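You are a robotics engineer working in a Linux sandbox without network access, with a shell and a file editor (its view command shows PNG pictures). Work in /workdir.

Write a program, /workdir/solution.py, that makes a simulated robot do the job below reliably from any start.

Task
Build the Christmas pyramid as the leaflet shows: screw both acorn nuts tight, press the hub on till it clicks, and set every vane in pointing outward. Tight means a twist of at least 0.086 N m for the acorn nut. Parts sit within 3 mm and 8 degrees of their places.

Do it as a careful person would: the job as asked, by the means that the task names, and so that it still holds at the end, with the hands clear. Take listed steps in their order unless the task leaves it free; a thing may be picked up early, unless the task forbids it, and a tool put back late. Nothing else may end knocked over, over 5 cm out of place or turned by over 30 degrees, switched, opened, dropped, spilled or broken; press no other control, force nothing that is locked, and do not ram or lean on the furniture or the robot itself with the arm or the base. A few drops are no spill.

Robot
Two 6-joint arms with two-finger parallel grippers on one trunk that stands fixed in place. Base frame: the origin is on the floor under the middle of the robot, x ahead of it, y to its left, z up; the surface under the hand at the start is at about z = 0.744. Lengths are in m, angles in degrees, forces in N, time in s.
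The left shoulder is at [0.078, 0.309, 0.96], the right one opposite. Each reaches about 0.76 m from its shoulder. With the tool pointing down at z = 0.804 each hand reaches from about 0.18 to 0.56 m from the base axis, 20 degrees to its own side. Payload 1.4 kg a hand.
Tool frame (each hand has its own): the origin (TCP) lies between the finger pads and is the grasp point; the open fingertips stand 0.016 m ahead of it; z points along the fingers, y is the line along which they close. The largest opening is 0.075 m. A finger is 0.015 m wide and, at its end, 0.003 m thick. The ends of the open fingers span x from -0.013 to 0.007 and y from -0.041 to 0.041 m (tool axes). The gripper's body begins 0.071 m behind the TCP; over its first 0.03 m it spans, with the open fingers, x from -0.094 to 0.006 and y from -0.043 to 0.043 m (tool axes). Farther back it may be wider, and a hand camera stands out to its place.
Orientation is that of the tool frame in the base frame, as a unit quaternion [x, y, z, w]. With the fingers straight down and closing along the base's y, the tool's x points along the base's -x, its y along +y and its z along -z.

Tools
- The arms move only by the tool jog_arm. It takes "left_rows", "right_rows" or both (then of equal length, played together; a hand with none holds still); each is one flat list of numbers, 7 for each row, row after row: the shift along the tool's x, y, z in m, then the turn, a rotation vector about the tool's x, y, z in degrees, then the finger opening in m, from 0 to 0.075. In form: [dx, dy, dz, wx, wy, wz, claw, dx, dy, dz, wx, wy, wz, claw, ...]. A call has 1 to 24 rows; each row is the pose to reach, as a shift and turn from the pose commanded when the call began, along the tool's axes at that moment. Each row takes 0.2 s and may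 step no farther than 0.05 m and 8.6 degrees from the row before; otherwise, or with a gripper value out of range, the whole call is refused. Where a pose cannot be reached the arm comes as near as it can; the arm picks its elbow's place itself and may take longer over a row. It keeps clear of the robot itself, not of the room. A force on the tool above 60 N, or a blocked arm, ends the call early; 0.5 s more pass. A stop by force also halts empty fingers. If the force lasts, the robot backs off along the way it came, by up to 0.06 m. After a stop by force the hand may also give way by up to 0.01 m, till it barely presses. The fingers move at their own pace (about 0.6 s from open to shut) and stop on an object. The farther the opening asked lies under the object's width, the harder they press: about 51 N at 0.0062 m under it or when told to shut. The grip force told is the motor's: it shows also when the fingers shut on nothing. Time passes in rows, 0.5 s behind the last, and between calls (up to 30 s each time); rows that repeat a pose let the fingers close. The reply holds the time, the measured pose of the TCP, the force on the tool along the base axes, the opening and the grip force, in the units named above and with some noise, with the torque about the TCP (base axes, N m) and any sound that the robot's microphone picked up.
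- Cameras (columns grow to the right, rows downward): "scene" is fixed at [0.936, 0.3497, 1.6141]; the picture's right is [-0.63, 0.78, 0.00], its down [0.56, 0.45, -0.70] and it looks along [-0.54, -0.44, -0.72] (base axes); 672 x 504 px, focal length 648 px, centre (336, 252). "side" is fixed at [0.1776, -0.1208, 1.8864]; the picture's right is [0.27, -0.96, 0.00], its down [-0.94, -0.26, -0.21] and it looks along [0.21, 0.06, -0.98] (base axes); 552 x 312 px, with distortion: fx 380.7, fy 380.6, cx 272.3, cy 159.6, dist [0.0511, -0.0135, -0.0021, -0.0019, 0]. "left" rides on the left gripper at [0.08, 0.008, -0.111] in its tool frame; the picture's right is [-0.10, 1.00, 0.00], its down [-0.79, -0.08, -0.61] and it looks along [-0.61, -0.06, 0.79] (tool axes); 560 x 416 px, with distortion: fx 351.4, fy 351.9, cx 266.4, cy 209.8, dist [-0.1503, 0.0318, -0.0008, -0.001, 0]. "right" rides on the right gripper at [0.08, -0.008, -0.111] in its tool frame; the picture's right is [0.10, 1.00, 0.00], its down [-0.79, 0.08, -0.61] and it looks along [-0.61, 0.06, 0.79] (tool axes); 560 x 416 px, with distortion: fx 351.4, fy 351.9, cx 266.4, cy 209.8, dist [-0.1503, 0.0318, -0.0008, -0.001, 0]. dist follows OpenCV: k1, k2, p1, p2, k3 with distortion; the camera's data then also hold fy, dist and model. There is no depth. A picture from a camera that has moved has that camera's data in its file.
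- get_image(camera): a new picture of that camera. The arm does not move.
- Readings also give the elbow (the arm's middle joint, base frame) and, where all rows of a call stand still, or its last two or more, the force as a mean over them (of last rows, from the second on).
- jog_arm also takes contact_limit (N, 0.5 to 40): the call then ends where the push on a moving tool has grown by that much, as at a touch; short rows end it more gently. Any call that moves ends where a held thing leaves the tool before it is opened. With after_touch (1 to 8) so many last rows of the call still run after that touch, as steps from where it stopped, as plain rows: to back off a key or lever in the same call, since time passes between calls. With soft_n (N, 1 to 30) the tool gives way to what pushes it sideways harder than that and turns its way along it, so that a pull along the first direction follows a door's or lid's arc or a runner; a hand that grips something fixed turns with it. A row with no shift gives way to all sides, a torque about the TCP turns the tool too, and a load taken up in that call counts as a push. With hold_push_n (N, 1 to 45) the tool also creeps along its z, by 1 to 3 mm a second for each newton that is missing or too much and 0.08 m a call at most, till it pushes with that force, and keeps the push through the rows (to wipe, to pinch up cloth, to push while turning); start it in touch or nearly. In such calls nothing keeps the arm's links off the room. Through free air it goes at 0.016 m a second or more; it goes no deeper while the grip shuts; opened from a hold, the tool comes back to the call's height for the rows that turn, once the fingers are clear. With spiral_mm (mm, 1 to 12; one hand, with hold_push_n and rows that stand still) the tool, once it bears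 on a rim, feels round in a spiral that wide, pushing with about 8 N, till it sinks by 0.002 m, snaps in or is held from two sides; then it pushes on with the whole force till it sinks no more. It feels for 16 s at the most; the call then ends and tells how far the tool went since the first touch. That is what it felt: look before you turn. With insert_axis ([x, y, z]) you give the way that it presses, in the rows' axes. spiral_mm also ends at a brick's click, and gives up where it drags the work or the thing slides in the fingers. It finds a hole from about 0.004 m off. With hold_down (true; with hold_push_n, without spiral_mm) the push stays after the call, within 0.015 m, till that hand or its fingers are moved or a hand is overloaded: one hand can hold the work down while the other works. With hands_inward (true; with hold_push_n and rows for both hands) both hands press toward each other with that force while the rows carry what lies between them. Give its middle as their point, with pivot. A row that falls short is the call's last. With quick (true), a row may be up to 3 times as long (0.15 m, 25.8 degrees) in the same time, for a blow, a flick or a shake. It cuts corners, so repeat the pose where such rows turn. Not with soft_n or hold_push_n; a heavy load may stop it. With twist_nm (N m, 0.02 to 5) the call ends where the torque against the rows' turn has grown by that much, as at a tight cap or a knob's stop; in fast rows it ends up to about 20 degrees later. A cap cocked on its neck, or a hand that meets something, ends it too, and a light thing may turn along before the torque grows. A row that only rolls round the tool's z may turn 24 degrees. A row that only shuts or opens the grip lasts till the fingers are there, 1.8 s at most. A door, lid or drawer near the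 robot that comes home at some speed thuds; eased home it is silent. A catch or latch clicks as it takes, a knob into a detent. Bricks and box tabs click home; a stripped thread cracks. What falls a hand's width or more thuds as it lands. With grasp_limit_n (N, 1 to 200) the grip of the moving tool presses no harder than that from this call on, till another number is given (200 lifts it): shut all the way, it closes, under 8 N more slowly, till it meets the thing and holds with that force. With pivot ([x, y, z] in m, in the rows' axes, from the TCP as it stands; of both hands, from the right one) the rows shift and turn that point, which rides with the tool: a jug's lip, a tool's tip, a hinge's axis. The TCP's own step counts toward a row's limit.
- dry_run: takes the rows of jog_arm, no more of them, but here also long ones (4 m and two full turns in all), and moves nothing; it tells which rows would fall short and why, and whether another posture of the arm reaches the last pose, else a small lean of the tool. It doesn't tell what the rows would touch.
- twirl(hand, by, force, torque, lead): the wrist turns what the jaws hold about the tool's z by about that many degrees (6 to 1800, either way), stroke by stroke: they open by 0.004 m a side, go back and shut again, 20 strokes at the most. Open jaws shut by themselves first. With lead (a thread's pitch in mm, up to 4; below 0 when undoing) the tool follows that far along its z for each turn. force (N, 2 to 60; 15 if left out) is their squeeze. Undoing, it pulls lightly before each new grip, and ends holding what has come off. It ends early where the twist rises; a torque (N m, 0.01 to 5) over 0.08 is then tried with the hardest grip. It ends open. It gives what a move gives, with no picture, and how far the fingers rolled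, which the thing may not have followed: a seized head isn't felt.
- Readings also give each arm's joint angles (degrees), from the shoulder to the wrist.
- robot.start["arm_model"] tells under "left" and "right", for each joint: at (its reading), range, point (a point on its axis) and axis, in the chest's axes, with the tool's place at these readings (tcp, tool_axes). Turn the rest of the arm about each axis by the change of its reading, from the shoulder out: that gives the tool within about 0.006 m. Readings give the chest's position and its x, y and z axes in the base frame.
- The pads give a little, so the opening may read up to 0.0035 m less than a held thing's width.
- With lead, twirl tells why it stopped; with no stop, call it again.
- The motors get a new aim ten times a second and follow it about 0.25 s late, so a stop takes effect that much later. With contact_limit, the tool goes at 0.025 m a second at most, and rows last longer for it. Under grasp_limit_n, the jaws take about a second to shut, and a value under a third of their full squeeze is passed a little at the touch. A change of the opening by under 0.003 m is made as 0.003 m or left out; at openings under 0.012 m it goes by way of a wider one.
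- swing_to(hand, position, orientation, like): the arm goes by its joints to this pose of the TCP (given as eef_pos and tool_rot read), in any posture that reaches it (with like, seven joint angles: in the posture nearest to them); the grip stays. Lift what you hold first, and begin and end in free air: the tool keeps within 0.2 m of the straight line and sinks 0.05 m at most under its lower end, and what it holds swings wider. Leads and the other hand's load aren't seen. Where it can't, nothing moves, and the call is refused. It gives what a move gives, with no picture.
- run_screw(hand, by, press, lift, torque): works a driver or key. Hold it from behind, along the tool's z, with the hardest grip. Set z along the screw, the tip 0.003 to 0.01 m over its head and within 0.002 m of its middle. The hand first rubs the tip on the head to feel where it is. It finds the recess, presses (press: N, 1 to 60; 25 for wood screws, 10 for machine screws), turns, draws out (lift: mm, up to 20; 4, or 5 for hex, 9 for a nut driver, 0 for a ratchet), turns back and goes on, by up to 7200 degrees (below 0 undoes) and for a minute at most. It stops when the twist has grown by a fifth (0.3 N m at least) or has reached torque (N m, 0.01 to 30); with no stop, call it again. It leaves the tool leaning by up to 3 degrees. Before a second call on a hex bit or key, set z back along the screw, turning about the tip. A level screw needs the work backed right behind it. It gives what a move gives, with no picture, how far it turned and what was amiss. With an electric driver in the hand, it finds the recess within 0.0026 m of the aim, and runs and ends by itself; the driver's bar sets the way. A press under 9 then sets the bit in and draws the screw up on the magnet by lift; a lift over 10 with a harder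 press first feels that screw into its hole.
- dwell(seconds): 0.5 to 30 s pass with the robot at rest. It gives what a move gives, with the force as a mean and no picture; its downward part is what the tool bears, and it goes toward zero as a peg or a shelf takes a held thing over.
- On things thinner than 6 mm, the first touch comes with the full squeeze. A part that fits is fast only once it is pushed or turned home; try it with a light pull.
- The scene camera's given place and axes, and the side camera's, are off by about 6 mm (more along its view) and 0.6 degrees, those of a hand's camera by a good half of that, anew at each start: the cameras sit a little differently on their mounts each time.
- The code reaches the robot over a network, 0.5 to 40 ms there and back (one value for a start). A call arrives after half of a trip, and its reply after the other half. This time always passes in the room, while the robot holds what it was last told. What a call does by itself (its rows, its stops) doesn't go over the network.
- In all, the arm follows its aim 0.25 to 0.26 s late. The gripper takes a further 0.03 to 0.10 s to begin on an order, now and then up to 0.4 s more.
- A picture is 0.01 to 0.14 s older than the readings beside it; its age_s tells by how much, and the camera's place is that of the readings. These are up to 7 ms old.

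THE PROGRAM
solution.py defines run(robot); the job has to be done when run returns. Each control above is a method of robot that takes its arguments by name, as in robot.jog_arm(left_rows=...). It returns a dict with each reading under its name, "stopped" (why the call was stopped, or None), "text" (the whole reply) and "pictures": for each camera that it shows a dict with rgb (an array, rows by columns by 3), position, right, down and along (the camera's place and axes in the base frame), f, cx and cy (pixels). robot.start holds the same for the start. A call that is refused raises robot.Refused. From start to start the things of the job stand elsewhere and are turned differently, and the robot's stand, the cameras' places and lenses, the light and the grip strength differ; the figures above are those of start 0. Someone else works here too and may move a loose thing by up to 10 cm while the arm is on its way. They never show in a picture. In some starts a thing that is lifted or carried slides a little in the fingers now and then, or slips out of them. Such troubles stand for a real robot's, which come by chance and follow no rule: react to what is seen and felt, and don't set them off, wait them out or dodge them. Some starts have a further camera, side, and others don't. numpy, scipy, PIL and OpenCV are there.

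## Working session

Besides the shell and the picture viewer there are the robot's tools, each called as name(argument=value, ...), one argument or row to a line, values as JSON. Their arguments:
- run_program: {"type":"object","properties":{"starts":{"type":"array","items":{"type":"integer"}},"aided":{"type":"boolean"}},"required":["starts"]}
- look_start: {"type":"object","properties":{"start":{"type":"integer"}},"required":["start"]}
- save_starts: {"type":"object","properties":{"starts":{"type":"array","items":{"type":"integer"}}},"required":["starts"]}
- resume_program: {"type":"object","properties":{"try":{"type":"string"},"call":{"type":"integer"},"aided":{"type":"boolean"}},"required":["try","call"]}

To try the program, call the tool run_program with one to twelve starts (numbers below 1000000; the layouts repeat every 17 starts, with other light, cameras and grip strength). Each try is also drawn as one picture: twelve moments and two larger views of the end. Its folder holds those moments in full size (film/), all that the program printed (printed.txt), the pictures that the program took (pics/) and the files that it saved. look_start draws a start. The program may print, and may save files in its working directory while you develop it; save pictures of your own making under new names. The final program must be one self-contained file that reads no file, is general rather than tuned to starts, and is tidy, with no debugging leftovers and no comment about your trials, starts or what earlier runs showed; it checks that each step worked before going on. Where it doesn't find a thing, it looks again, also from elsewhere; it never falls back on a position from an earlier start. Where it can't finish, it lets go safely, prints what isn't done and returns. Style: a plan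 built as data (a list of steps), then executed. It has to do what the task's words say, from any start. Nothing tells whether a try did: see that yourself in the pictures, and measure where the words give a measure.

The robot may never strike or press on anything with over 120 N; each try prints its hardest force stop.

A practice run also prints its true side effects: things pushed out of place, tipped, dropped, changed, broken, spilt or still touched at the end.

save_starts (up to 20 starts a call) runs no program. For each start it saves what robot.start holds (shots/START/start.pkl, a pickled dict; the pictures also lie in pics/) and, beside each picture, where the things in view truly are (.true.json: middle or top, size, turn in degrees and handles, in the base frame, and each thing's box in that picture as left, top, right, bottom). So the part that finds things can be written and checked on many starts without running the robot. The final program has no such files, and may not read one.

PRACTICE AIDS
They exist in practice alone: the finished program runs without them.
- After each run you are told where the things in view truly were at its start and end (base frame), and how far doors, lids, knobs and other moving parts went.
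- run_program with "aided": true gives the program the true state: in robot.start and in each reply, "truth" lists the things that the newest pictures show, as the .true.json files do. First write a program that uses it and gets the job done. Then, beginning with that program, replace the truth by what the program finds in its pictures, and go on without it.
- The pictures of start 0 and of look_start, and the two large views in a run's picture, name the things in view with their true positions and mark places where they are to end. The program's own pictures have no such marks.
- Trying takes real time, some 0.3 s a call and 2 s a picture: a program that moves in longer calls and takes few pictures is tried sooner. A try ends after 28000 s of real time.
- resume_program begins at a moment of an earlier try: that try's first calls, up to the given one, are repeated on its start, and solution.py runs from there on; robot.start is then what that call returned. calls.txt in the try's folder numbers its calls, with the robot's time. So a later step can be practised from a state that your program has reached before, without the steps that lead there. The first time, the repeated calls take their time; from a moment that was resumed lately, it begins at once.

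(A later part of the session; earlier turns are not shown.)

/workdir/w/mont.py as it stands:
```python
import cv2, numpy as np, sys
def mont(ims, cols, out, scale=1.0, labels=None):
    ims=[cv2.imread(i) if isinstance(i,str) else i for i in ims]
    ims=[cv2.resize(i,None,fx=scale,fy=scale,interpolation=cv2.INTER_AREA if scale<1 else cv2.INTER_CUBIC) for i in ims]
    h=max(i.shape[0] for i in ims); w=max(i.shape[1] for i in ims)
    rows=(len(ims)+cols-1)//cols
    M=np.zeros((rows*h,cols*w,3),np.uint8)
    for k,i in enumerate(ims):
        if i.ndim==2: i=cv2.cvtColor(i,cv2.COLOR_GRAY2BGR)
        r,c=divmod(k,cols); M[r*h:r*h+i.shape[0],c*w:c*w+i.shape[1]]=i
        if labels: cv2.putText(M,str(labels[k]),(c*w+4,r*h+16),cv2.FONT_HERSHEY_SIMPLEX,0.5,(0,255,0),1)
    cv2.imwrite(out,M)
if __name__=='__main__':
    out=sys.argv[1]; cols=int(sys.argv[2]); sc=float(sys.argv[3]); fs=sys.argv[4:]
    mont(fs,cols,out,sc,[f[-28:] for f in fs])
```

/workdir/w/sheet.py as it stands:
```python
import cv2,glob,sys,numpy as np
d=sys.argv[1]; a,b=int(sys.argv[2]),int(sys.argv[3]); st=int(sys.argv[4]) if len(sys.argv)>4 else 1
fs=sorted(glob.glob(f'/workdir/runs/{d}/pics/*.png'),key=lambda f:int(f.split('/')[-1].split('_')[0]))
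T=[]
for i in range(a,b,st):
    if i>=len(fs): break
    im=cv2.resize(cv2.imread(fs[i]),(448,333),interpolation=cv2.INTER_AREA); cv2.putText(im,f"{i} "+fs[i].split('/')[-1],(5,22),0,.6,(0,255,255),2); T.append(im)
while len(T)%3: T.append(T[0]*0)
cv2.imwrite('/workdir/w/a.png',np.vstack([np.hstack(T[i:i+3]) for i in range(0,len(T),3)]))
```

```bash
cd /workdir; cat src/70_plan.py src/65_bench.py
```

```text
# ---------------------------------------------------------------------------
# Planning: clear postures, and clear ways between them.
# ---------------------------------------------------------------------------

LEANS = np.unique(np.outer((-1, 1), np.r_[0:43:7, 46:63:4, 68:181:8]))


@functools.lru_cache(maxsize=None)
def holds_on(kind):
    """Tool poses in a part's frame by grip, yaw and lean, and their costs: infinite where the hand fouls the part."""
    turns = spin(np.radians(kind.yaws))[:, None] @ pose(rot(np.outer(-LEANS * DEG, Y)) @ DOWN)
    tools, costs = [], []
    for grip in kind.grips:
        tools.append(at(*grip.point) @ tilted((grip.roll, 0)) @ turns @ shift(-PAD))
        balls, clear = gripper_balls(grip.width * MM), True
        for solid in kind.shape.solids:
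            gripped = solid.distance(np.array([grip.point]) * MM)[0] < 0
            narrow = not grip.roll and np.ptp(solid.corners[:, 1]) < grip.width * MM
            chosen = balls[:len(PALM_BALLS)] if gripped or narrow else balls
            centres = apply(tools[-1], chosen[:, :3])
            gaps = solid.distance(centres.reshape(-1, 3)).reshape(centres.shape[:-1]) - chosen[:, 3]
            clear &= gaps.min(axis=-1) > 1.5 * MM
        costs.append(np.where(clear, grip.cost, np.inf))
    return np.array(tools), np.array(costs)


class Planner:
    MARGIN = 14 * MM

    def __init__(self, bench):
        self.bench = bench
        self.leeway = 0.0  # how much of the padding round the hands may be used up

    def gaps_to(self, nodes, centres, radii):
        """How far balls are from these nodes, up to the margin."""
        points, radii = centres.reshape(-1, 3), np.broadcast_to(radii, centres.shape[:-1]).ravel()
        gaps = np.full(len(points), self.MARGIN)
        low, high = points.T - (radii + self.MARGIN), points.T + (radii + self.MARGIN)
        low, high = np.ascontiguousarray(low), np.ascontiguousarray(high)
        least, most = low.min(axis=1), high.max(axis=1)
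        for node in nodes:
            where = node.pose
            corners = apply(where, node.shape.corners)
            start, end = corners.min(axis=0), corners.max(axis=0)
            if np.any(start > most) or np.any(end < least):
                continue
            near = np.flatnonzero(np.all((low < end[:, None]) & (high > start[:, None]), axis=0))
            for chosen in (near[radii[near] < 8 * MM], near[radii[near] >= 8 * MM]):
                if len(chosen):
                    farthest = self.MARGIN + radii[chosen].max()
                    distance = node.shape.distance(apply(inverse(where), points[chosen]), farthest)
                    gaps[chosen] = np.minimum(gaps[chosen], distance - radii[chosen])
        return gaps.reshape(centres.shape[:-1])

    def gaps(self, hand, joints, width, other_arm, skip=None, load=None):
        """Centres of the hand's balls in a stack of postures, and their gaps."""
        bench = self.bench
        centres, radii, own = hand.balls(joints, width)
        if load is not None:
            centres = np.concatenate([centres, apply(hand.tool_at(joints) @ load.local, load.dots)], axis=1)
            radii = np.r_[radii, np.full(len(load.dots), 1.5 * MM)]
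        things = [node for node in bench.things + [bench.table] if not (node.rides_on(hand.tool) or node is skip)]
        gaps = self.gaps_to(things, centres, radii)
        some = (radii > 12 * MM) | (np.arange(len(radii)) % 6 == 0)
        gaps[:, some] = np.minimum(gaps[:, some], self.gaps_to(other_arm, centres[:, some], 1.5 * radii[some] + 0.03))
        gaps[:, :own.shape[1]] = np.minimum(gaps[:, :own.shape[1]], own)
        # The robot keeps off its shelf by its own readings, wherever the hand truly is.
        read = apply(hand.arm.forward(joints) @ inverse(hand.tool_at(joints)), centres[:, some])
        shelf = Node(at(2, 0, 0), shape=TRUNK_SHAPE)
        gaps[:, some] = np.minimum(gaps[:, some], self.gaps_to([shelf], read, radii[some]))
        return centres, gaps

    def costs(self, hand, tools, width, skip=None, least=0.0, other_arm=None):
        """How awkward tool poses are: near the arm's limits or near things. Infinite where they are not to be had."""
        costs, other_arm = np.full(len(tools), np.inf), other_arm or hand.partner.parked_nodes
        near = np.flatnonzero(hand.solve(tools, rounds=0)[1] > -8 * DEG) if len(tools) else ()
        for first in range(0, len(near), 200):
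            joints, room = hand.solve(tools[near[first:first + 200]], rounds=4)
            reached = (room > 2.5 * DEG) & (joints[:, 2] < 160 * DEG)
            if reached.any():
                joints, room = joints[reached], room[reached]
                gaps = self.gaps(hand, joints, width, other_arm, skip)[1]
                tight, bulky = gaps.min(axis=1), gaps[:, :len(PALM_BALLS)].min(axis=1)
                cost = (2 * np.exp(-room / (6 * DEG)) + np.exp((joints[:, 2] / DEG - 150) / 10)
                        + 1.5 * np.exp(np.minimum((least - tight) / (2 * MM), 2))
                        + 2 * np.exp(-np.maximum(bulky, 0) / (5 * MM)))
                costs[near[first:first + 200][reached]] = np.where(tight >= least - self.leeway, cost, np.inf)
        return costs

    def hold_costs(self, hand, part, wheres, rise, wanted=True):
        """Costs by pose, grip, yaw and lean of coming in to the part, gripping it and lifting it by rise."""
        local, costs = holds_on(part.kind)
        tools = np.array(wheres)[:, None, None, None] @ local
        slant = np.abs(tools[..., 2, 1])
        costs = costs + 0.8 * angle_between(tools[..., :3, 2], -Z) ** 2 + 8 * slant ** 2
        costs[~((tools[..., 2, 2] < 0.1) & (slant < part.kind.slant) & wanted)] = np.inf
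        for k, grip in enumerate(part.kind.grips):
            for up, back, width in ((0, 0, grip.opening), (rise, 0, grip.width), (0, grip.back, grip.opening),
                                    (0, grip.back / 2, grip.opening), (0, 0, grip.width)):
                alive = costs[:, k] < np.inf
                stage = shift(up * Z) @ tools[:, k][alive] @ at(0, 0, -back)
                costs[:, k][alive] += self.costs(hand, stage, width * MM, part) / 2
        return costs

    def stations(self, hand, joints):
        """Postures above the given one, some drawn in toward the arm's foot or pushed away from it."""
        tool = hand.tool_at(joints)
        inward = unit((hand.arm.foot - tool[:3, 3]) * [1, 1, 0])
        offsets = [up * Z + back * inward
                   for up in (0.0, 0.025, 0.06, 0.11, 0.17, 0.25) for back in (-0.05, 0, 0.05, 0.13)]
        found, room = hand.solve(shift(np.array(offsets)) @ tool)
        return found[room > 3 * DEG]

    def route(self, hand, goal):
        """Corners of a short way in joint space that keeps the margin, save near its two ends."""
        ends, other = np.array([hand.joints, goal]), hand.partner
        width, other_arm = max(hand.width, hand.opening), other.nodes(other.joints)
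        end_centres, end_gaps = self.gaps(hand, ends, width, other_arm, load=hand.held)

        def spare(postures):
            centres, gaps = self.gaps(hand, postures, width, other_arm, load=hand.held)
            ways = [norm(centres - end) for end in end_centres]
            needs = [gap.min() / 2 + gap / 2 - 2 * MM + 0.12 * way for gap, way in zip(end_gaps, ways)]
            lows = [end[:, 2].min() - 8 * MM + 0.5 * way for end, way in zip(end_centres, ways)]
            over = centres[..., 2] - np.minimum(np.minimum(*lows), self.bench.kit.position[2] + 60 * MM)
            return np.minimum(gaps - np.minimum(np.minimum(*needs), self.MARGIN - MM), over).min(axis=1)

        def snag(a, b):
            postures = np.linspace(a, b, int(norm((b - a) * hand.LEVERS) / 0.009) + 4)
            for sample in (postures[2::5], postures):
                spares = spare(sample)
                if spares.min() < 0:
                    return sample[np.argmin(spares)]
            return None

        if snag(*ends) is None:
            return ends
        nodes = np.vstack([self.stations(hand, joints) for joints in (ends[0], ends[1], ends.mean(axis=0))])
        for _ in range(3):
            nodes = np.vstack([ends, nodes[spare(nodes) >= 0]]) if len(nodes) else ends
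            way = self.shortest(nodes * hand.LEVERS, lambda a, b: snag(nodes[a], nodes[b]), hand.LEVERS)
            if way:
                return nodes[way]
            scatter = nodes[RANDOM.integers(len(nodes), size=150)] + RANDOM.normal(size=(150, 6)) * 0.05 / hand.LEVERS
            nodes = np.vstack([nodes[2:], np.clip(scatter, *(hand.arm.limits + [8 * DEG, -16 * DEG]).T)])
        return None

    @staticmethod
    def shortest(points, snag, scale):
        """The shortest way from point 0 to point 1. Legs are checked only once a way would use them."""
        legs = points - points[:, None]
        squares = norm(legs) ** 2 + 1e-9
        lengths, checked = norm(legs) + 0.03, set()
        for _ in range(90):
            distances, before = dijkstra(lengths, indices=0, return_predecessors=True)
            if distances[1] == np.inf:
                break
            way = [1]
            while way[0] != 0:
                way.insert(0, before[way[0]])
            for a, b in set(zip(way, way[1:])) - checked:
                found = snag(a, b)
                if found is not None:
                    offsets = found * scale - points[:, None]
                    share = np.clip(np.sum(offsets * legs, axis=2) / squares, 0, 1)
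                    lengths += 0.1 * np.exp(-(norm(offsets - share[..., None] * legs) / 0.04) ** 2)
                    lengths[a, b] = lengths[b, a] = np.inf
                    break
                checked.add((a, b))
            else:
                return way
        return None

    def travel(self, hand, tool):
        """Takes the hand through free air to a pose."""
        goal, room = hand.solve(tool)
        if room < DEG:
            raise Trouble(f"out of reach for the {hand.side} hand")
        hand.anchor()
        corners, path = self.route(hand, goal), []
        if corners is None:
            hand.glide(shift(0.05 * Z) @ hand.pose, step=8 * MM)
            corners = self.route(hand, goal)
        if corners is None:
            raise Trouble(f"no clear way for the {hand.side} hand")
        for a, b in zip(corners, corners[1:]):
            count = int(max(norm((b - a) * hand.LEVERS) / 0.024, norm(b - a) / (5 * DEG))) + 2
            path += [a + (b - a) * np.sin(np.pi / 2 * (k + 1) / count) ** 2 for k in range(count)]
        if not hand.follow(path + [goal], free=True) and norm((goal - hand.joints) * hand.LEVERS) > 0.02:
            raise Trouble(f"the {hand.side} hand was stopped on its way")

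    @staticmethod
    def eyes(hand, target, distance):
        """Camera poses round a target, and for each its share of the distance, its steepness and its swing."""
        options = np.array(list(itertools.product((1, 1.25, 1.6), range(15, 91, 10), range(-100, 101, 20))), float)
        pitch, yaw = options[:, 1] * DEG, heading(target - hand.arm.foot) + options[:, 2] * DEG
        along = np.c_[np.cos(pitch) * np.cos(yaw), np.cos(pitch) * np.sin(yaw), -np.sin(pitch)]
        right = np.c_[-np.sin(yaw), np.cos(yaw), 0 * yaw]
        axes = np.stack([right, np.cross(along, right), along], axis=-1)
        return pose(axes @ rot(-8 * DEG * X), target - along * distance * options[:, :1]), options.T

    def handiest(self, hand, eyes, misses, other_arm=None):
        """The tool pose for the best of these camera poses, and its cost."""
        tools = eyes @ inverse(hand.eye)
        misses = misses + 10 * (norm(tools[:, :3, 3] - hand.arm.foot) < 0.16)
        for chosen in np.array_split(np.argsort(misses), 5):
            costs = misses[chosen] + self.costs(hand, tools[chosen], OPEN, None, self.MARGIN - MM, other_arm)
            if costs.min() < np.inf:
                return tools[chosen[np.argmin(costs)]], costs.min()
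        return None, np.inf

    def viewpoint(self, hand, target, distance, steep, swing):
        """Where a hand sees the target, about this steeply and this far round from its arm's side."""
        eyes, (shares, steeps, swings) = self.eyes(hand, target, distance)
        misses = 4 * (shares - 1) + ((steeps - steep) / 20) ** 2 + ((swings - swing) / 30) ** 2
        return self.handiest(hand, eyes, misses)

    def vantage(self, worker, tools):
        """Where the other hand sees a held part across the worker's own line of sight, clear of these tool poses."""
        helper, part = worker.partner, worker.held
        target = (part.position + part.middle) / 2 - 10 * MM * Z
        eyes, (shares, steeps, _) = self.eyes(helper, target, 0.24 + 0.5 * part.shape.radius)
        places = eyes[:, :3, 3]
        probes = apply(part.pose, np.vstack([part.dots[::len(part.dots) // 6 + 1], np.outer((0, -5, -10), Z) * MM]))
        blockers = worker.nodes(worker.joints) + [thing for thing in self.bench.things if thing is not part]
        hidden = np.zeros((len(probes), len(places)), bool)
        for node, (k, probe) in itertools.product(blockers, enumerate(probes)):
            hidden[k] |= node.shape.blocks(*(apply(inverse(node.pose), p) for p in (probe, places)), 0)
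        along = unit(target - places) @ unit(target - worker.camera.position)
        misses = 3 * (shares - 1) + ((steeps - 28) / 20) ** 2 + 6 * along ** 4 + 6 * hidden.mean(axis=0)
        other_arm = [node for joints in (worker.joints, *worker.solve(tools)[0]) for node in worker.nodes(joints)]
        return self.handiest(helper, eyes, misses, other_arm)[0]

    def park(self, hand):
        if norm(difference(hand.pose, hand.berth) * np.repeat([1, 0.1], 3)) > 0.04:
            self.travel(hand, hand.berth)

    def go(self, hand, tool):
        """Gets the other arm out of the way, if need be by making room for it, then travels."""
        try:
            self.park(hand.partner)
        except Trouble:
            self.park(hand)
            self.park(hand.partner)
        self.travel(hand, tool)


# ---------------------------------------------------------------------------
# The bench: what stands where, kept up to date from the hands' cameras.
# ---------------------------------------------------------------------------

class Bench:
    def __init__(self, robot):
        self.robot = robot
        self.hands = [Hand(robot, side) for side in HANDS]
        self.hands[0].partner, self.hands[1].partner = self.hands[::-1]
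        self.kit = Node(np.eye(4))
        self.tray = Node(np.eye(4), parent=self.kit, shape=tray_shape(), name="tray")
        self.base = Node(np.eye(4), parent=self.kit, shape=base_shape(), name="base")
        leaflet = Convex([(x, y, z) for y in (-230, 230) for x, z in ((215, -12), (330, 290), (400, -12))])
        self.leaflet = Node(np.eye(4), parent=self.kit, shape=Shape([leaflet]), name="leaflet")
        table = box((-235, 600), (-900, 700), (-100, -BOARD_THICKNESS))
        self.table = Node(np.eye(4), parent=self.kit, shape=Shape([table]), name="table")
        self.trunk = Node(at(12, 0, 4), shape=TRUNK_SHAPE, name="trunk")
        packed = [("beam", [BEAM_REST]), *HOLDERS.items()]
        self.parts = [Part(name, at(*place), self.kit) for name, places in packed for place in places]

    @property
    def things(self):
        return [self.tray, self.base, self.leaflet, self.trunk] + self.parts

    def loose(self, name):
        return [part for part in self.parts if part.name == name and part.seat is None]

    def built(self, name):
        return [self.base] if name == "base" else [part for part in self.parts if part.name == name and part.seat]

    def missing(self, name):
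        return KINDS[name].count - sum(part.name == name for part in self.parts)

    def floor(self, points):
        """The height of the table, the board or the base under points."""
        x, y, _ = np.moveaxis(apply(inverse(self.kit.pose), points), -1, 0) / MM
        on_board = (x > BOARD_X[0]) & (x < BOARD_X[1]) & (y > BOARD_Y[0]) & (y < BOARD_Y[1])
        on_base = norm((points - self.base.position)[..., :2]) < BASE_RADIUS * MM
        return self.kit.position[2] + np.where(on_base, PLATE_TOP, np.where(on_board, 0, -BOARD_THICKNESS)) * MM

    def downhill(self, point, radius):
        """The way down a step of the floor that lies within radius of the point, if there is one."""
        ways = spin(np.arange(36) * np.pi / 18)[:, :3, 0]
        slope = self.floor(point + radius * ways) @ ways
        return -unit(slope) if norm(slope) > MM else None

    def landed(self, shape, where):
        """The pose, raised or lowered till the shape touches the floor."""
        corners = apply(where, np.vstack([shape.corners * [share, share, 1] for share in (1, 0.6, 0.2)]))
        return shift(np.max(self.floor(corners) - corners[:, 2]) * Z) @ where

    def robot_nodes(self, looking=None):
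        """What of the robot may stand in a camera's way."""
        return [node for hand in self.hands for node in hand.nodes(hand.joints)
                if hand is not looking or node.shape is not BOOM_SHAPE]

    def jolt(self):
        """The base stands loose on the board, and any touch may have shifted it."""
        self.base.cov = spread((2.5, 2.5, 0), (0, 0, 1.5))

    def look(self, hand):
        """Takes a picture with a hand, and finds in it where the hand and the base are."""
        view = View(self.robot.get_image(camera=hand.side)["pictures"][hand.side], None)
        hand.forget()
        if hand.finger_looks < 3 and hand.held is None:
            self.find_fingers(hand, view)
        view.hand, view.camera, view.blockers = hand, hand.camera, self.robot_nodes(hand)
        located = self.locate(hand, view)
        view.camera, view.blockers = Node(hand.camera.pose), self.robot_nodes(hand)
        for part in self.parts if located else ():
            if part.sure and not part.seat and norm(part.middle - view.camera.position) < 0.35:
                part.sure = self.still_there(part, [view], 0.42)
        return view

    def looks(self, hands):
        """A view from each of these hands, all in keeping with the base as the last one finds it."""
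        views = []
        for hand in hands:
            views.append(self.look(hand))
            views[-1].camera.fix_to(self.base)
        return views

    def locate(self, hand, view):
        """Fits a hand's camera and the base to what stands fast on the board. Tells whether that worked.

        Where the base does not match, it may have slid, or the hand may be farther off than was thought.
        """
        marks = [self.tray, self.base] + [p for p in self.parts if p.sure and p.parent in (self.kit, self.base)]
        before, hand_cov, base_cov, fits = hand.camera.pose, hand.cov, self.base.cov, []
        for slide, doubt in ((0.3, 0), (10, 0), (0.3, 6)):
            hand.cov, self.base.cov = hand_cov.copy(), base_cov + spread((slide, slide, 0), (0, 0, slide / 2))
            slope = hand.loosen(spread(doubt, doubt / 10))
            fit = Fit([view], marks, [hand.camera, self.base], self.things)
            if fits or np.sqrt(np.trace(hand.camera.cov[3:, 3:])) * view.focal[0] > 8:
                fit.search(400, 16)
            fit.search(60, 5).refine()
            support, count = fit.support(self.base)
            fits.append((fit.evidence / (1 + 0.1 * len(fits)) - 5 * len(fits), fit, fit.state, hand.cov))
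            fit.undo()
            if len(fits) == 1 and (support > 0.55 or count < 60):
                break
        _, fit, state, hand.cov = max(fits, key=lambda entry: entry[0])
        self.base.cov = base_cov
        if fit.quality < 0.42 or fit.count < 25:
            return False
        fit.place(state)
        hand.learn(slope, difference(hand.camera.pose, before), fit.covariance(hand.camera))
        self.base.cov = fit.covariance(self.base)
        return True

    @staticmethod
    def find_fingers(hand, view):
        """The fingers in the picture tell how the camera sits on the hand."""
        view.camera = Node(hand.eye, hand.cov[hand.MOUNT, hand.MOUNT])
        fingers = [Node(shift(side * hand.width / 2 * Y), shape=FINGER_SHAPES[side]) for side in (-1, 1)]
        fit = Fit([view], fingers, [view.camera], fingers).search(60, 8).refine()
        if fit.quality > 0.55:
            hand.learn(np.eye(36)[hand.MOUNT], difference(view.camera.pose, hand.eye), fit.covariance(view.camera))
            hand.finger_looks += 1

    def measure(self, part, views, cov, tries=40):
        """Fits a part that may have moved by cov (in its parent's axes)."""
        part.cov = cov
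        return Fit(views, [part], [part], self.things).search(tries, 6).refine()

    def still_there(self, part, views, least):
        """Whether the views leave a part where it is thought to be, as they do if they show little of it."""
        before, cov = part.local, part.cov
        fit = self.measure(part, views, spread(2, 2), tries=16)
        hidden = fit.count < max(20, 0.2 * sum(outline.whole for outline in fit.outlines))
        there = hidden or (fit.quality > least and (part.seat is None or part.sits_in(part.seat)))
        part.local, part.cov = before, cov
        return there

    def follow(self, part, views):
        """Fits a built part anew, with what stands in it, and with the hand that took the last view.

        The carousel and the hub may have spun, and up by the hub a hand sees little else to tell its place by.
        """
        if part not in self.parts or not views:
            return
        hand, found = views[-1].hand, []
        riders = [other for other in self.parts if other.parent is part and other.seat and other.name not in ROTOR]
        span = 0 if part.name not in ROTOR else 360 if riders else 360 / part.kind.folds
        free, views[-1].camera = [hand.camera, part] + riders, hand.camera
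        slope = hand.loosen(spread(2.5, 0.3) if part.name == "hub" else 0)
        for each in free[1:]:
            each.build_in(each.seat)
        unspun, home = Fit(views, [], free, []), part.local
        for angle in sorted(wrapped(np.radians(np.arange(0, max(span, 1), 15)), max(span, 1) * DEG), key=abs):
            unspun.undo()
            part.local = home @ spin(angle)
            if found and hand.held and any(norm(rider.position - hand.held.position) < 9 * MM for rider in riders):
                continue
            fit = Fit(views, free[1:], free, self.things).search(30, 8).refine()
            found.append((fit.evidence - min(abs(angle) / DEG / 3, 20), fit))
            supports = [support for support, count in map(fit.support, riders) if count > 20]
            if supports and min(supports) > 0.48 and fit.quality > 0.58:
                break
        _, fit = max(found, key=lambda entry: entry[0])
        unspun.undo()
        if fit.evidence > 3:
            fit.place(fit.state)
            hand.learn(slope, difference(hand.camera.pose, fit.priors[0]), fit.covariance(hand.camera))
        views[-1].camera = Node(hand.camera.pose)
```

```bash
cd /workdir; ls runs/067_start220/pics/*.png | wc -l; python w/sheet.py 067_start220 84 96
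```

```text
121
```

View /workdir/w/a.png

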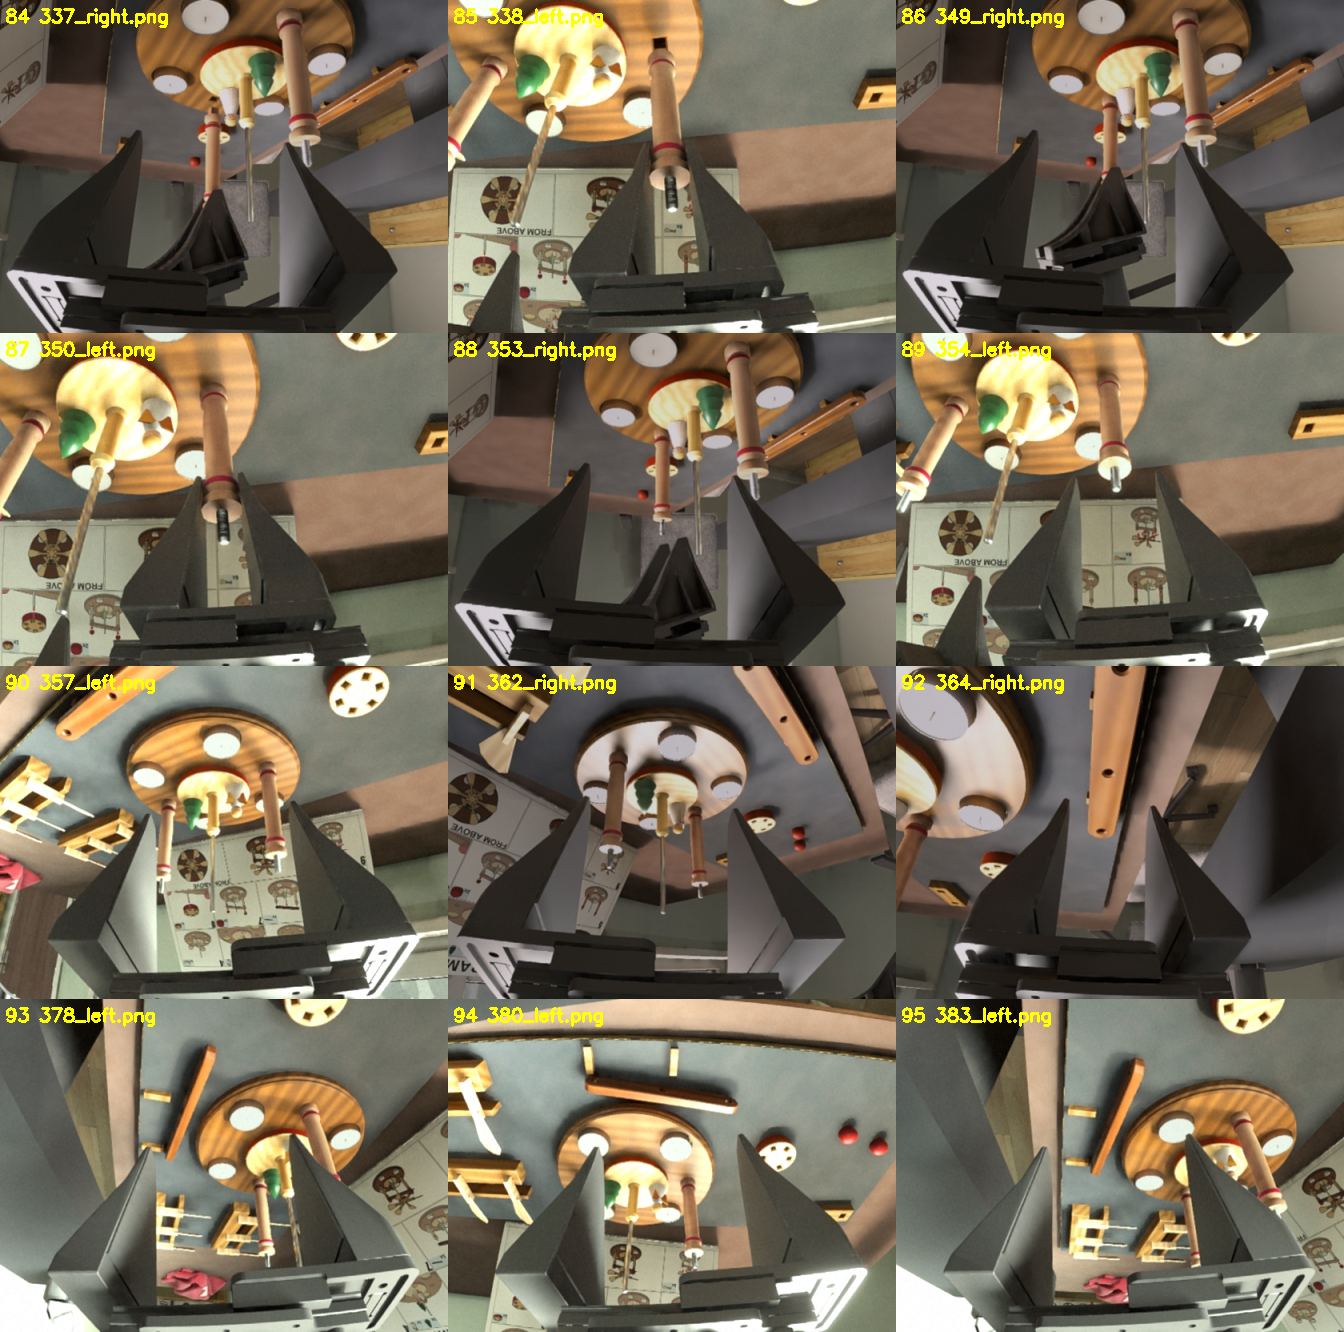

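```bash
cd /workdir; cat w/harness.py; echo -----; cat w/x213.py; echo -----; cat w/dbg.py; echo ----; cat w/stub_full.py; echo ---; cat w/t175.py; ls runs/061_start169
```

```text
"""dev harness: builds sol.py from src, wraps the robot, checkpoints"""
import glob,sys,os,pickle,time,json,types,traceback
sys.path.insert(0,'/workdir/w')
sol=types.ModuleType('sol'); sys.modules['sol']=sol
for _f in sorted(glob.glob(os.environ.get('SRC','/workdir/src')+'/*.py')): exec(compile(open(_f).read(),_f,'exec'),sol.__dict__)
from sol import *
from truth import truth
from mont import mont
np.set_printoptions(suppress=True,precision=2,linewidth=200)
_s=open('/workdir/w/dev.py').read(); exec(_s[_s.index('def draw'):])
def kitpose(T):
    g=lambda n:np.array([t['centre'] for t in T if n in t['name']])
    v=g('vane');p=g('pillar');b=g('beam'); u=p.mean(0)-v.mean(0); a=np.arctan2(u[1],u[0])-np.arctan2(0.59,0.112)
    R=rot(a*Z); return pose(R,np.vstack([v,p,b]).mean(0)-R@np.array([(-23.9*6+88*2-160)/9+1,(-260*6+660)/9,(25.7*6+73*2+13)/9])*MM)
REAL=[None]
class Rob:
    def __init__(s,r): REAL[0]=r; s.n=0
    def __getstate__(s): return dict(n=s.n)
    def __setstate__(s,d): s.__dict__.update(d)
    def __getattr__(s,k):
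        a=getattr(REAL[0],k)
        if k in('start','Refused'): return a
        def f(**kw):
            s.n+=1; r=a(**kw)
            odd=[l for l in r.get('text','').split('\n') if l and not l.startswith(('left_','right_','chest','t:','left joints allow','right joints allow'))]
            if odd and k!='get_image': print('  !!',s.n,k,odd)
            return r
        return f
def _vs(v): d=dict(v.__dict__); return dict(picture=dict(rgb=v.rgb.astype(np.uint8),f=v.focal[0],fy=v.focal[1],cx=v.centre[0]+.5,cy=v.centre[1]+.5,dist=v.lens),camera=v.camera,blockers=v.blockers,quality=d.get('quality',0))
def _vl(v,d): View.__init__(v,d['picture'],d['camera'],d['blockers']); v.quality=d['quality']
View.__getstate__=_vs; View.__setstate__=_vl
def ck(obj,n): pickle.dump(obj,open(f'ck_{n}.pkl','wb')); print('CHECKPOINT',n)
def hook_look():
    L=Bench.look
    def look(s,hand,*a,**k):
        b=hand.pose; b0=s.base.pose; v=L(s,hand,*a,**k); print('  look',s.robot.n,hand.side,'q %.2f'%v.quality,tw(difference(hand.pose,b)),'base',tw(difference(s.base.pose,b0))[[0,1,5]]); v.n=s.robot.n; return v
    Bench.look=look
    M=Bench.measure
    def measure(s,part,views,*a,**k):
        b=part.local; f=M(s,part,views,*a,**k); print('  measure',part.name,'q %.2f'%f.quality,f.count,tw(difference(part.local,b))); snap(s,views[-1]); return f
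    Bench.measure=measure
def snap(b,v,tag=''):
    n=getattr(v,'n',0); th=[b.tray,b.base]+b.parts
    cv2.imwrite(f'o{n:04d}{tag}.jpg',draw(v,th,s=1.5,gamma=.8),[1,90])
    pickle.dump((v,[(t.name,t.pose) for t in th]),open(f'v{n:04d}{tag}.pkl','wb'))
def seed(b,T,extra=()):
    K=b.kit.local=kitpose(T); c=spread(1,1)
    add=lambda n,w:b.parts.append(Part(n,w,c))
    add('beam',K@shift(np.array(BATTENS)*MM))
    for p in RACK_PEGS: add('vane',K@shift(np.array(p)*MM))
    for p in STAND_HOLES: add('pillar',K@shift(np.array(p)*MM))
    for t in T:
        for n in('tea light','angel','spruce','carousel'):
            if n in t['name']: add(n,pose(rot(Z*(t['yaw']+90)*DEG),[*t['centre'][:2],K[2,3]-.012*(t['foot_top_z'][0]<K[2,3]-.006)]))
    for n,p,y in extra: add(n,K@shift(np.array(p)*MM)@spin(y*DEG))
def st(h,tag=''): print(tag,'w %.1f'%(h.width/MM),'g',h.reply[h.side+'_grip_force'],'F',h.force,'T',h.torque)
class _Any:
    def __new__(c,*a): return object.__new__(c)
class _U(pickle.Unpickler):
    def find_class(s,m,n): return _Any if n in('Kind','Grip','Hold','Robot') else super().find_class(m,n)
def fixarm(h):
    a=h.arm; wrist=apply(a.tool,a.wrist); outward=np.cross(a.axes[1],Z); bulge=a.shoulder+a.links[0]+a.links[1]*0.16*np.exp(76j*DEG)
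    a.bones=[(0,a.foot),(1,a.points[1]),(2,a.points[2]),(2,a.foot+bulge.real*outward+bulge.imag*Z),(3,a.points[3]),(3,wrist),(3,wrist+0.072*a.axes[4]*np.sign(a.axes[4]@outward))]
    L=norm(np.diff(a.skeleton(h.joints),axis=0))/MM
    h.links=[Shape([Turned([(0.6*r,-r),(r,-0.4*r),(r,l+0.4*r),(0.6*r,l+r)])]) for r,l in zip(LINK_RADII,L)]
def restore(robot,f):
    REAL[0]=robot; o=_U(open('/workdir/runs/'+f,'rb')).load(); b=o[0] if isinstance(o,tuple) else o.bench
    for p in b.parts: q=Part(p.name,p.local); p.kind,p.shape,p.dots=q.kind,q.shape,q.dots; [setattr(p,k,v) for k,v in q.__dict__.items() if not hasattr(p,k)]
    if not isinstance(b.trunk.shape.drawn[0],Line): b.trunk.local=at(8 if 'start48' not in f else 0,0,4)
    b.trunk.shape=TRUNK_SHAPE; b.base.shape=base_shape(); b.tray.shape=tray_shape()
    b.hands[0].partner,b.hands[1].partner=b.hands[::-1]
    for h in b.hands:
        if len(h.state)==30: h.state=np.insert(h.state,[24]*6,0); h.cov=np.insert(np.insert(h.cov,[24]*6,0,0),[24]*6,0,1); h.cov[24:30,24:30]=spread((12,4,3),0); h.arm.straight=h.arm.limits[2,0]-8*DEG
        fixarm(h); h.clicked=getattr(h,'clicked',False); h.update_nodes(); h.berth=pose(DOWN, h.arm.foot * [1, 1.35, 1] + [0.21, 0, 0.08]); h.parked_nodes=h.nodes(h.solve(h.berth)[0])
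    return o
def hook_follow():
    F=Hand.follow
    def follow(s,path,free=False,**k):
        q0,b0=s.joints,s.drag.copy(); r=F(s,path,free,**k)
        if free and r:
            with open('moves.pkl','ab') as f: pickle.dump(dict(side=s.side,q0=q0,aim=path[-1],q=s.joints,bias=b0,lead=s.lead,n=len(path),over=s.overhang(s.joints),held=s.held and s.held.name,J=s.arm.jacobian(s.joints),last=path[-1]-path[max(len(path)-3,0)]),f)
        return r
    Hand.follow=follow

def mkjob(b):
    J=Job.__new__(Job); J.bench=b; J.planner=Planner(b); J.finder=Finder(b,J.planner); J.handler=Handler(b,J.planner); J.plan=make_plan(); J.results={}; return J
-----
from dbg import *
import dbg
def presshook(pics=True):
    P=Hand.press; ref=[None,None]
    def press(s,force,*a,**k):
        if sys._getframe(1).f_code.co_name!='press_on': return P(s,force,*a,**k)
        tool=sys._getframe(1).f_locals['tool']; q=s.joints; r=P(s,force,*a,**k)
        st(s,'  press %d %d %s dq %s'%(s.robot.n,-force[2],np.round(tw(difference(s.pose,tool)),1),np.round((s.joints-q)/DEG,1)))
        if pics: s.robot.get_image(camera=s.side)
        return r
    Hand.press=press
def build(robot):
    old,k=restore(robot,'061_start162/ck_731.pkl')
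    REAL[0]=types.SimpleNamespace(start=pickle.load(open('/workdir/shots/213/start.pkl','rb')))
    R=Rob(REAL[0]); J=Job(R,make_plan()); J.finder.find_kit(); REAL[0]=robot
    old.hands,old.kit.local,old.robot=J.bench.hands,J.bench.kit.local,R; old.base.local=np.eye(4); old.jolt()
    return mkjob(old)
def run(robot):
    hooks(); presshook()
    try:
        J=build(robot); b=J.bench; h=b.hands[1]
        for x in b.hands: x.note(robot.start)
        h.glide(at(-50,0,40)@h.pose)
        J.finder.sweep(FIRST_LOOKS['right'],[h]); hub=b.built('hub')[0]; hub.cov=spread((1.5,1.5,.8),(.7,.7,25))
        for a in ((.3,35,0),(.22,45,0)): b.follow(hub,J.finder.view_of(hub.position-.06*Z,*a,[h]))
        for _ in range(2):
            try: J.press_on(hub); break
            except Trouble as t: print(t)
        print(np.round(h.joints/DEG),h.pose)
    except Exception: traceback.print_exc(file=sys.stdout)
if __name__=='__main__':
    J=build(None); print(J.bench.kit.pose,[(p.name,np.round(p.position/MM)) for p in J.bench.parts])
-----
from harness import *
import harness
T0=time.time(); CUR=[None]
def hooks():
    sys.stdout=open('log.txt','w',buffering=1)
    LO=Bench.locate; PL=Fit.place
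    def place(s,*a):
        if sys._getframe(1).f_code.co_name=='locate': CUR[0]=s.quality
        return PL(s,*a)
    def locate(s,hand,view):
        CUR[0]=0; r=LO(s,hand,view); view.quality=CUR[0] if r else 0; return r
    Fit.place,Bench.locate=place,locate
    L=Bench.look
    def look(s,hand):
        b=hand.pose; q0=hand.joints; b0=s.base.pose; su=[p for p in s.parts if p.sure]; v=L(s,hand); v.n=s.robot.n; d=tw(difference(hand.pose,b)); e=tw(difference(s.base.pose,b0))[[0,1,5]]
        print('  look',s.robot.n,hand.side[0],'q %.2f'%v.quality,np.round(d,1),'base',np.round(e,1),'LOOK?' if v.quality<.5 else '',*['DOUBT '+p.name for p in su if not p.sure],*(['creep',np.round((hand.joints-q0)/DEG,2)] if abs(hand.joints-q0).max()>.1*DEG else [])); return v
    Bench.look=look
    M=Bench.measure
    def measure(s,part,views,*a,**k):
        b=part.local; f=M(s,part,views,*a,**k); who=sys._getframe(1).f_code.co_name
        if who not in('fitted','rummage') and not(who=='still_there' and part.seat is None and(f.quality>.5 or f.count<20)): print('  %s'%who,part.name,'q %.2f'%f.quality,f.count,np.round(tw(difference(part.local,b)),1),*(['%.2f/%d'%(o.support().mean(),len(o.points)) for o in f.outlines] if len(views)>1 else []))
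        if who=='pick': snap(s,views[-1])
        return f
    Bench.measure=measure
    F=Bench.follow
    def follow(s,part,views):
        b=part.local; r=F(s,part,views)
        if part in s.parts: print('  follow',part.name,np.round(tw(difference(part.local,b)),1),np.round(part.local[:3,3]/MM,1))
        for v in views: snap(s,v)
        return r
    Bench.follow=follow
    def wrap(cls,name,before=None,after=None):
        f=getattr(cls,name)
        def g(s,*a,**k):
            if before: before(s,*a,**k)
            r=f(s,*a,**k)
            if after: after(r,s,*a,**k)
            return r
        setattr(cls,name,g)
    kp=lambda b,p:'%s %s tilt %.0f'%(p.name,np.round(apply(inverse(b.kit.pose),p.position)/MM),p.tilt/DEG)
    wrap(Finder,'examine',after=lambda r,s,*a:r[0]>.42 and print('  examine %.2f'%r[0],kp(s.bench,r[1])))
    wrap(Finder,'inspect',lambda s,p,*a:print(' inspect',kp(s.bench,p)),lambda r,s,p,*a:[snap(s.bench,v) for v in r])
    wrap(Finder,'spot',after=lambda r,s,V:[snap(s.bench,v) for v in V])
    def ch(s,p,c):
        who=sys._getframe(2).f_code.co_name; i=np.unravel_index(np.argmin(c),c.shape)
        if who!='pick': print(' choose',who,p.name,'LR'[i[0]],'pose',i[1],'grip',i[2],'yaw',p.kind.yaws[i[3]],'lean',LEANS[i[4]],'cost %.1f'%c.min())
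    wrap(Handler,'cheapest',ch)
    wrap(Handler,'squeeze',after=lambda r,s,p,f,*a:st(s.hold.hand,'  grip %d %s'%(s.bench.robot.n,np.round(tw(difference(s.hold.hand.pose,p.pose@s.hold.tool)),1))))
    wrap(Hand,'jaws',after=lambda r,h,o,f=None:f and sys._getframe(3).f_code.co_name!='screw_tight' and sys._getframe(4).f_code.co_name!='screw_tight' and st(h,'  jaws %d'%h.robot.n))
    wrap(Handler,'poise',after=lambda r,s,t:print('  poised',s.bench.robot.n,np.round(tw(difference(s.hold.hand.held.pose,t@s.hold.hand.held.local)),1)))
    wrap(Handler,'lower',after=lambda r,s,t,*a:st(s.hold.hand,'  lowered %d %s %s'%(s.bench.robot.n,r,np.round(tw(difference(s.hold.hand.pose,t)),1))))
    wrap(Handler,'put_down',lambda s,w:print(' put_down',np.round(apply(inverse(s.bench.kit.pose),w[:3,3])/MM),np.round(w[:3,2],2)))
    def si(r,p,seat,*a):
        d=tw(difference(p.pose,p.home(seat)))
        if norm(d[:3])<25 and(not r or a): print('  sits' if r else '  SITS NOT',np.round(d,1))
    wrap(Part,'sits_in',after=si)
    def fo(r,h,path,free=False,**k):
        who=sys._getframe(2).f_code.co_name
        if who=='twist' or 'twist_nm' in k: st(h,'  %s %d j6 %.1f'%(who,h.robot.n,h.joints[5]/DEG))
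    wrap(Hand,'follow',after=fo)
    def step(J,stp,attempt):
        n=J.bench.robot.n; print('==',stp.action,stp.name,'attempt',attempt,'call',n,'t %.0f'%max(h.reply['t'] for h in J.bench.hands),'wall %.0f cpu %.0f'%(time.time()-T0,time.process_time()))
        pickle.dump((J.bench,J.results),open(f'ck_{n}.pkl','wb'))
    for n in('set_in','screw_tight','press_home','check'): wrap(Job,n,step)
    wrap(Handler,'watch',after=lambda r,s,t:print('  watch',s.bench.robot.n,len(s.watchers),'angle %.0f dist %.0f'%(angle_between(*[s.hold.hand.held.position-h.camera.position for h in s.bench.hands])/DEG,norm(s.hold.hand.held.position-s.watchers[0].camera.position)/MM)))
def full(robot,limit=99):
    hooks(); mp=sol.make_plan; sol.make_plan=lambda:mp()[:limit]
    try: sol.run(Rob(robot))
    except Exception: traceback.print_exc(file=sys.stdout)
    print('END wall %.0f cpu %.0f'%(time.time()-T0,time.process_time()))
def resume(robot,f,limit=99):
    hooks(); b,k=restore(robot,f); J=mkjob(b); J.results=k; J.plan=J.plan[:len(k)+limit]
    try:
        for h in b.hands: h.note(robot.start)
        J.carry_out(); print('undone',J.undone())
    except Exception: traceback.print_exc(file=sys.stdout)
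    print('END wall %.0f cpu %.0f'%(time.time()-T0,time.process_time())); return J
def trace():
    S=Hand.send
    def send(s,commands,**k):
        r=S(s,commands,**k); d=tw(difference(s.arm.forward(s.joints),s.command))
        print('   >',s.robot.n,s.side[0],sys._getframe(3).f_code.co_name,len(commands),np.round(s.joints/DEG).astype(int),np.round((commands[-1]-s.joints)/DEG,1),np.round(d[:3],1),'A' if s.adrift else ''); return r
    Hand.send=send
def drops(odds,seed=0,most=1):
    """practice only: opens the fingers somewhere along a carry"""
    rng=np.random.default_rng(seed); F=Hand.follow; G=Rob.__getattr__; plan=[None]
    def follow(s,path,free=False,**k):
        p=s.held
        if p is not None and 'travel' in [sys._getframe(i).f_code.co_name for i in(1,2)] and len(path)>6 and getattr(p,'drops',0)<most and rng.random()<odds.get(p.name,0):
            p.drops=getattr(p,'drops',0)+1; plan[0]=int(rng.integers(0,min(int(len(path)*.7),18)))
        return F(s,path,free,**k)
    Hand.follow=follow
    def ga(s,k):
        f=G(s,k)
        if k!='jog_arm': return f
        def g(**kw):
            if plan[0] is None: return f(**kw)
            key=[a for a in kw if a.endswith('_rows')][0]; R=np.array(kw[key]).reshape(-1,7); n=min(plan[0],len(R)-1); plan[0]=None
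            R=R[:n+3]; R[n:,6]=.075; kw[key]=R.ravel().tolist(); r=f(**kw); r['stopped']='x'; r['text']+=' left the tool'; print('  FORCED DROP row',n); return r
        return g
    Rob.__getattr__=ga
----
import sys; sys.path.insert(0,'/workdir/w')
import dbg
def run(robot): dbg.full(robot)
---
from harness import *
b,k=restore(None,'061_start175/ck_300.pkl'); J=mkjob(b); H=J.handler; P=J.planner
p=b.loose('tea light')[0]; print(p.position/MM); L0=p.local.copy()
seats=J.free_seats(J.plan[6]) or J.free_seats(J.plan[5]); print(len(seats))
for tr in ((24,0,-5.7),(16,0,2),(11,0,6)):
  b.trunk.local=at(*tr)
  for dx in (0,-8,-16):
    p.local=at(dx,0,0)@L0; out=[]
    for lee in (0,3):
      P.leeway=lee*MM
      out+=['|']+['%.1f'%H.costs(p,[p.pose],r*MM).min() for r in (28,14,0)]
    print(tr,dx,*out)
calls.txt
ck_139.pkl
ck_163.pkl
ck_187.pkl
ck_192.pkl
ck_217.pkl
ck_26.pkl
ck_270.pkl
ck_298.pkl
ck_326.pkl
ck_334.pkl
ck_364.pkl
ck_387.pkl
ck_501.pkl
ck_526.pkl
ck_646.pkl
ck_672.pkl
ck_685.pkl
ck_710.pkl
ck_73.pkl
ck_736.pkl
ck_771.pkl
ck_817.pkl
ck_871.pkl
ck_940.pkl
ck_98.pkl
film
film.png
log.txt
o0010.jpg
o0012.jpg
o0014.jpg
o0016.jpg
o0018.jpg
o0030.jpg
o0033.jpg
o0035.jpg
o0037.jpg
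o0039.jpg
o0041.jpg
o0043.jpg
o0045.jpg
o0049.jpg
o0056.jpg
o0057.jpg
o0068.jpg
o0069.jpg
o0072.jpg
o0073.jpg
o0078.jpg
o0086.jpg
o0087.jpg
o0093.jpg
o0094.jpg
o0097.jpg
o0098.jpg
o0102.jpg
o0108.jpg
o0114.jpg
o0116.jpg
o0118.jpg
o0127.jpg
o0128.jpg
o0134.jpg
o0135.jpg
o0138.jpg
o0139.jpg
o0144.jpg
o0153.jpg
o0154.jpg
o0158.jpg
o0159.jpg
o0162.jpg
o0163.jpg
o0167.jpg
o0176.jpg
o0177.jpg
o0182.jpg
o0183.jpg
o0186.jpg
o0187.jpg
o0192.jpg
o0194.jpg
o0196.jpg
o0198.jpg
o0206.jpg
o0207.jpg
o0212.jpg
o0213.jpg
o0216.jpg
o0217.jpg
o0221.jpg
o0230.jpg
o0231.jpg
o0239.jpg
o0240.jpg
o0246.jpg
o0247.jpg
o0257.jpg
o0258.jpg
o0265.jpg
o0266.jpg
o0269.jpg
o0270.jpg
o0275.jpg
o0283.jpg
o0284.jpg
o0293.jpg
o0294.jpg
o0297.jpg
o0298.jpg
o0302.jpg
o0310.jpg
o0311.jpg
o0321.jpg
o0322.jpg
o0325.jpg
o0326.jpg
o0329.jpg
o0334.jpg
o0336.jpg
o0343.jpg
o0344.jpg
o0359.jpg
o0360.jpg
o0363.jpg
o0364.jpg
o0368.jpg
o0375.jpg
o0376.jpg
o0381.jpg
o0382.jpg
o0387.jpg
o0389.jpg
o0398.jpg
o0420.jpg
o0442.jpg
o0464.jpg
o0472.jpg
o0487.jpg
o0504.jpg
o0513.jpg
o0514.jpg
o0520.jpg
o0521.jpg
o0526.jpg
o0531.jpg
o0540.jpg
o0562.jpg
o0585.jpg
o0607.jpg
o0614.jpg
o0635.jpg
o0652.jpg
o0660.jpg
o0661.jpg
o0667.jpg
o0668.jpg
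o0671.jpg
o0672.jpg
o0677.jpg
o0685.jpg
o0688.jpg
o0696.jpg
o0697.jpg
o0705.jpg
o0706.jpg
o0709.jpg
o0710.jpg
o0714.jpg
o0723.jpg
o0724.jpg
o0731.jpg
o0732.jpg
o0735.jpg
o0736.jpg
o0740.jpg
o0748.jpg
o0751.jpg
o0759.jpg
o0760.jpg
o0766.jpg
o0767.jpg
o0770.jpg
o0771.jpg
o0775.jpg
o0783.jpg
o0784.jpg
o0791.jpg
o0792.jpg
o0798.jpg
o0805.jpg
o0806.jpg
o0812.jpg
o0813.jpg
o0816.jpg
o0817.jpg
o0821.jpg
o0829.jpg
o0830.jpg
o0839.jpg
o0840.jpg
o0846.jpg
o0855.jpg
o0856.jpg
o0866.jpg
o0867.jpg
o0870.jpg
o0871.jpg
o0876.jpg
o0884.jpg
o0885.jpg
o0891.jpg
o0892.jpg
o0899.jpg
o0907.jpg
o0909.jpg
o0917.jpg
o0919.jpg
o0928.jpg
o0929.jpg
o0935.jpg
o0936.jpg
o0939.jpg
o0940.jpg
o0944.jpg
o0947.jpg
pics
printed.txt
solution.py
v0010.pkl
v0012.pkl
v0014.pkl
v0016.pkl
v0018.pkl
v0030.pkl
v0033.pkl
v0035.pkl
v0037.pkl
v0039.pkl
v0041.pkl
v0043.pkl
v0045.pkl
v0049.pkl
v0056.pkl
v0057.pkl
v0068.pkl
v0069.pkl
v0072.pkl
v0073.pkl
v0078.pkl
v0086.pkl
v0087.pkl
v0093.pkl
v0094.pkl
v0097.pkl
v0098.pkl
v0102.pkl
v0108.pkl
v0114.pkl
v0116.pkl
v0118.pkl
v0127.pkl
v0128.pkl
v0134.pkl
v0135.pkl
v0138.pkl
v0139.pkl
v0144.pkl
v0153.pkl
v0154.pkl
v0158.pkl
v0159.pkl
v0162.pkl
v0163.pkl
v0167.pkl
v0176.pkl
v0177.pkl
v0182.pkl
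v0183.pkl
v0186.pkl
v0187.pkl
v0192.pkl
v0194.pkl
v0196.pkl
v0198.pkl
v0206.pkl
v0207.pkl
v0212.pkl
v0213.pkl
v0216.pkl
v0217.pkl
v0221.pkl
v0230.pkl
v0231.pkl
v0239.pkl
v0240.pkl
v0246.pkl
v0247.pkl
v0257.pkl
v0258.pkl
v0265.pkl
v0266.pkl
v0269.pkl
v0270.pkl
v0275.pkl
v0283.pkl
v0284.pkl
v0293.pkl
v0294.pkl
v0297.pkl
v0298.pkl
v0302.pkl
v0310.pkl
v0311.pkl
v0321.pkl
v0322.pkl
v0325.pkl
v0326.pkl
v0329.pkl
v0334.pkl
v0336.pkl
v0343.pkl
v0344.pkl
v0359.pkl
v0360.pkl
v0363.pkl
v0364.pkl
v0368.pkl
v0375.pkl
v0376.pkl
v0381.pkl
v0382.pkl
v0387.pkl
v0389.pkl
v0398.pkl
v0420.pkl
v0442.pkl
v0464.pkl
v0472.pkl
v0487.pkl
v0504.pkl
v0513.pkl
v0514.pkl
v0520.pkl
v0521.pkl
v0526.pkl
v0531.pkl
v0540.pkl
v0562.pkl
v0585.pkl
v0607.pkl
v0614.pkl
v0635.pkl
v0652.pkl
v0660.pkl
v0661.pkl
v0667.pkl
v0668.pkl
v0671.pkl
v0672.pkl
v0677.pkl
v0685.pkl
v0688.pkl
v0696.pkl
v0697.pkl
v0705.pkl
v0706.pkl
v0709.pkl
v0710.pkl
v0714.pkl
v0723.pkl
v0724.pkl
v0731.pkl
v0732.pkl
v0735.pkl
v0736.pkl
v0740.pkl
v0748.pkl
v0751.pkl
v0759.pkl
v0760.pkl
v0766.pkl
v0767.pkl
v0770.pkl
v0771.pkl
v0775.pkl
v0783.pkl
v0784.pkl
v0791.pkl
v0792.pkl
v0798.pkl
v0805.pkl
v0806.pkl
v0812.pkl
v0813.pkl
v0816.pkl
v0817.pkl
v0821.pkl
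v0829.pkl
v0830.pkl
v0839.pkl
v0840.pkl
v0846.pkl
v0855.pkl
v0856.pkl
v0866.pkl
v0867.pkl
v0870.pkl
v0871.pkl
v0876.pkl
v0884.pkl
v0885.pkl
v0891.pkl
v0892.pkl
v0899.pkl
v0907.pkl
v0909.pkl
v0917.pkl
v0919.pkl
v0928.pkl
v0929.pkl
v0935.pkl
v0936.pkl
v0939.pkl
v0940.pkl
v0944.pkl
v0947.pkl
```

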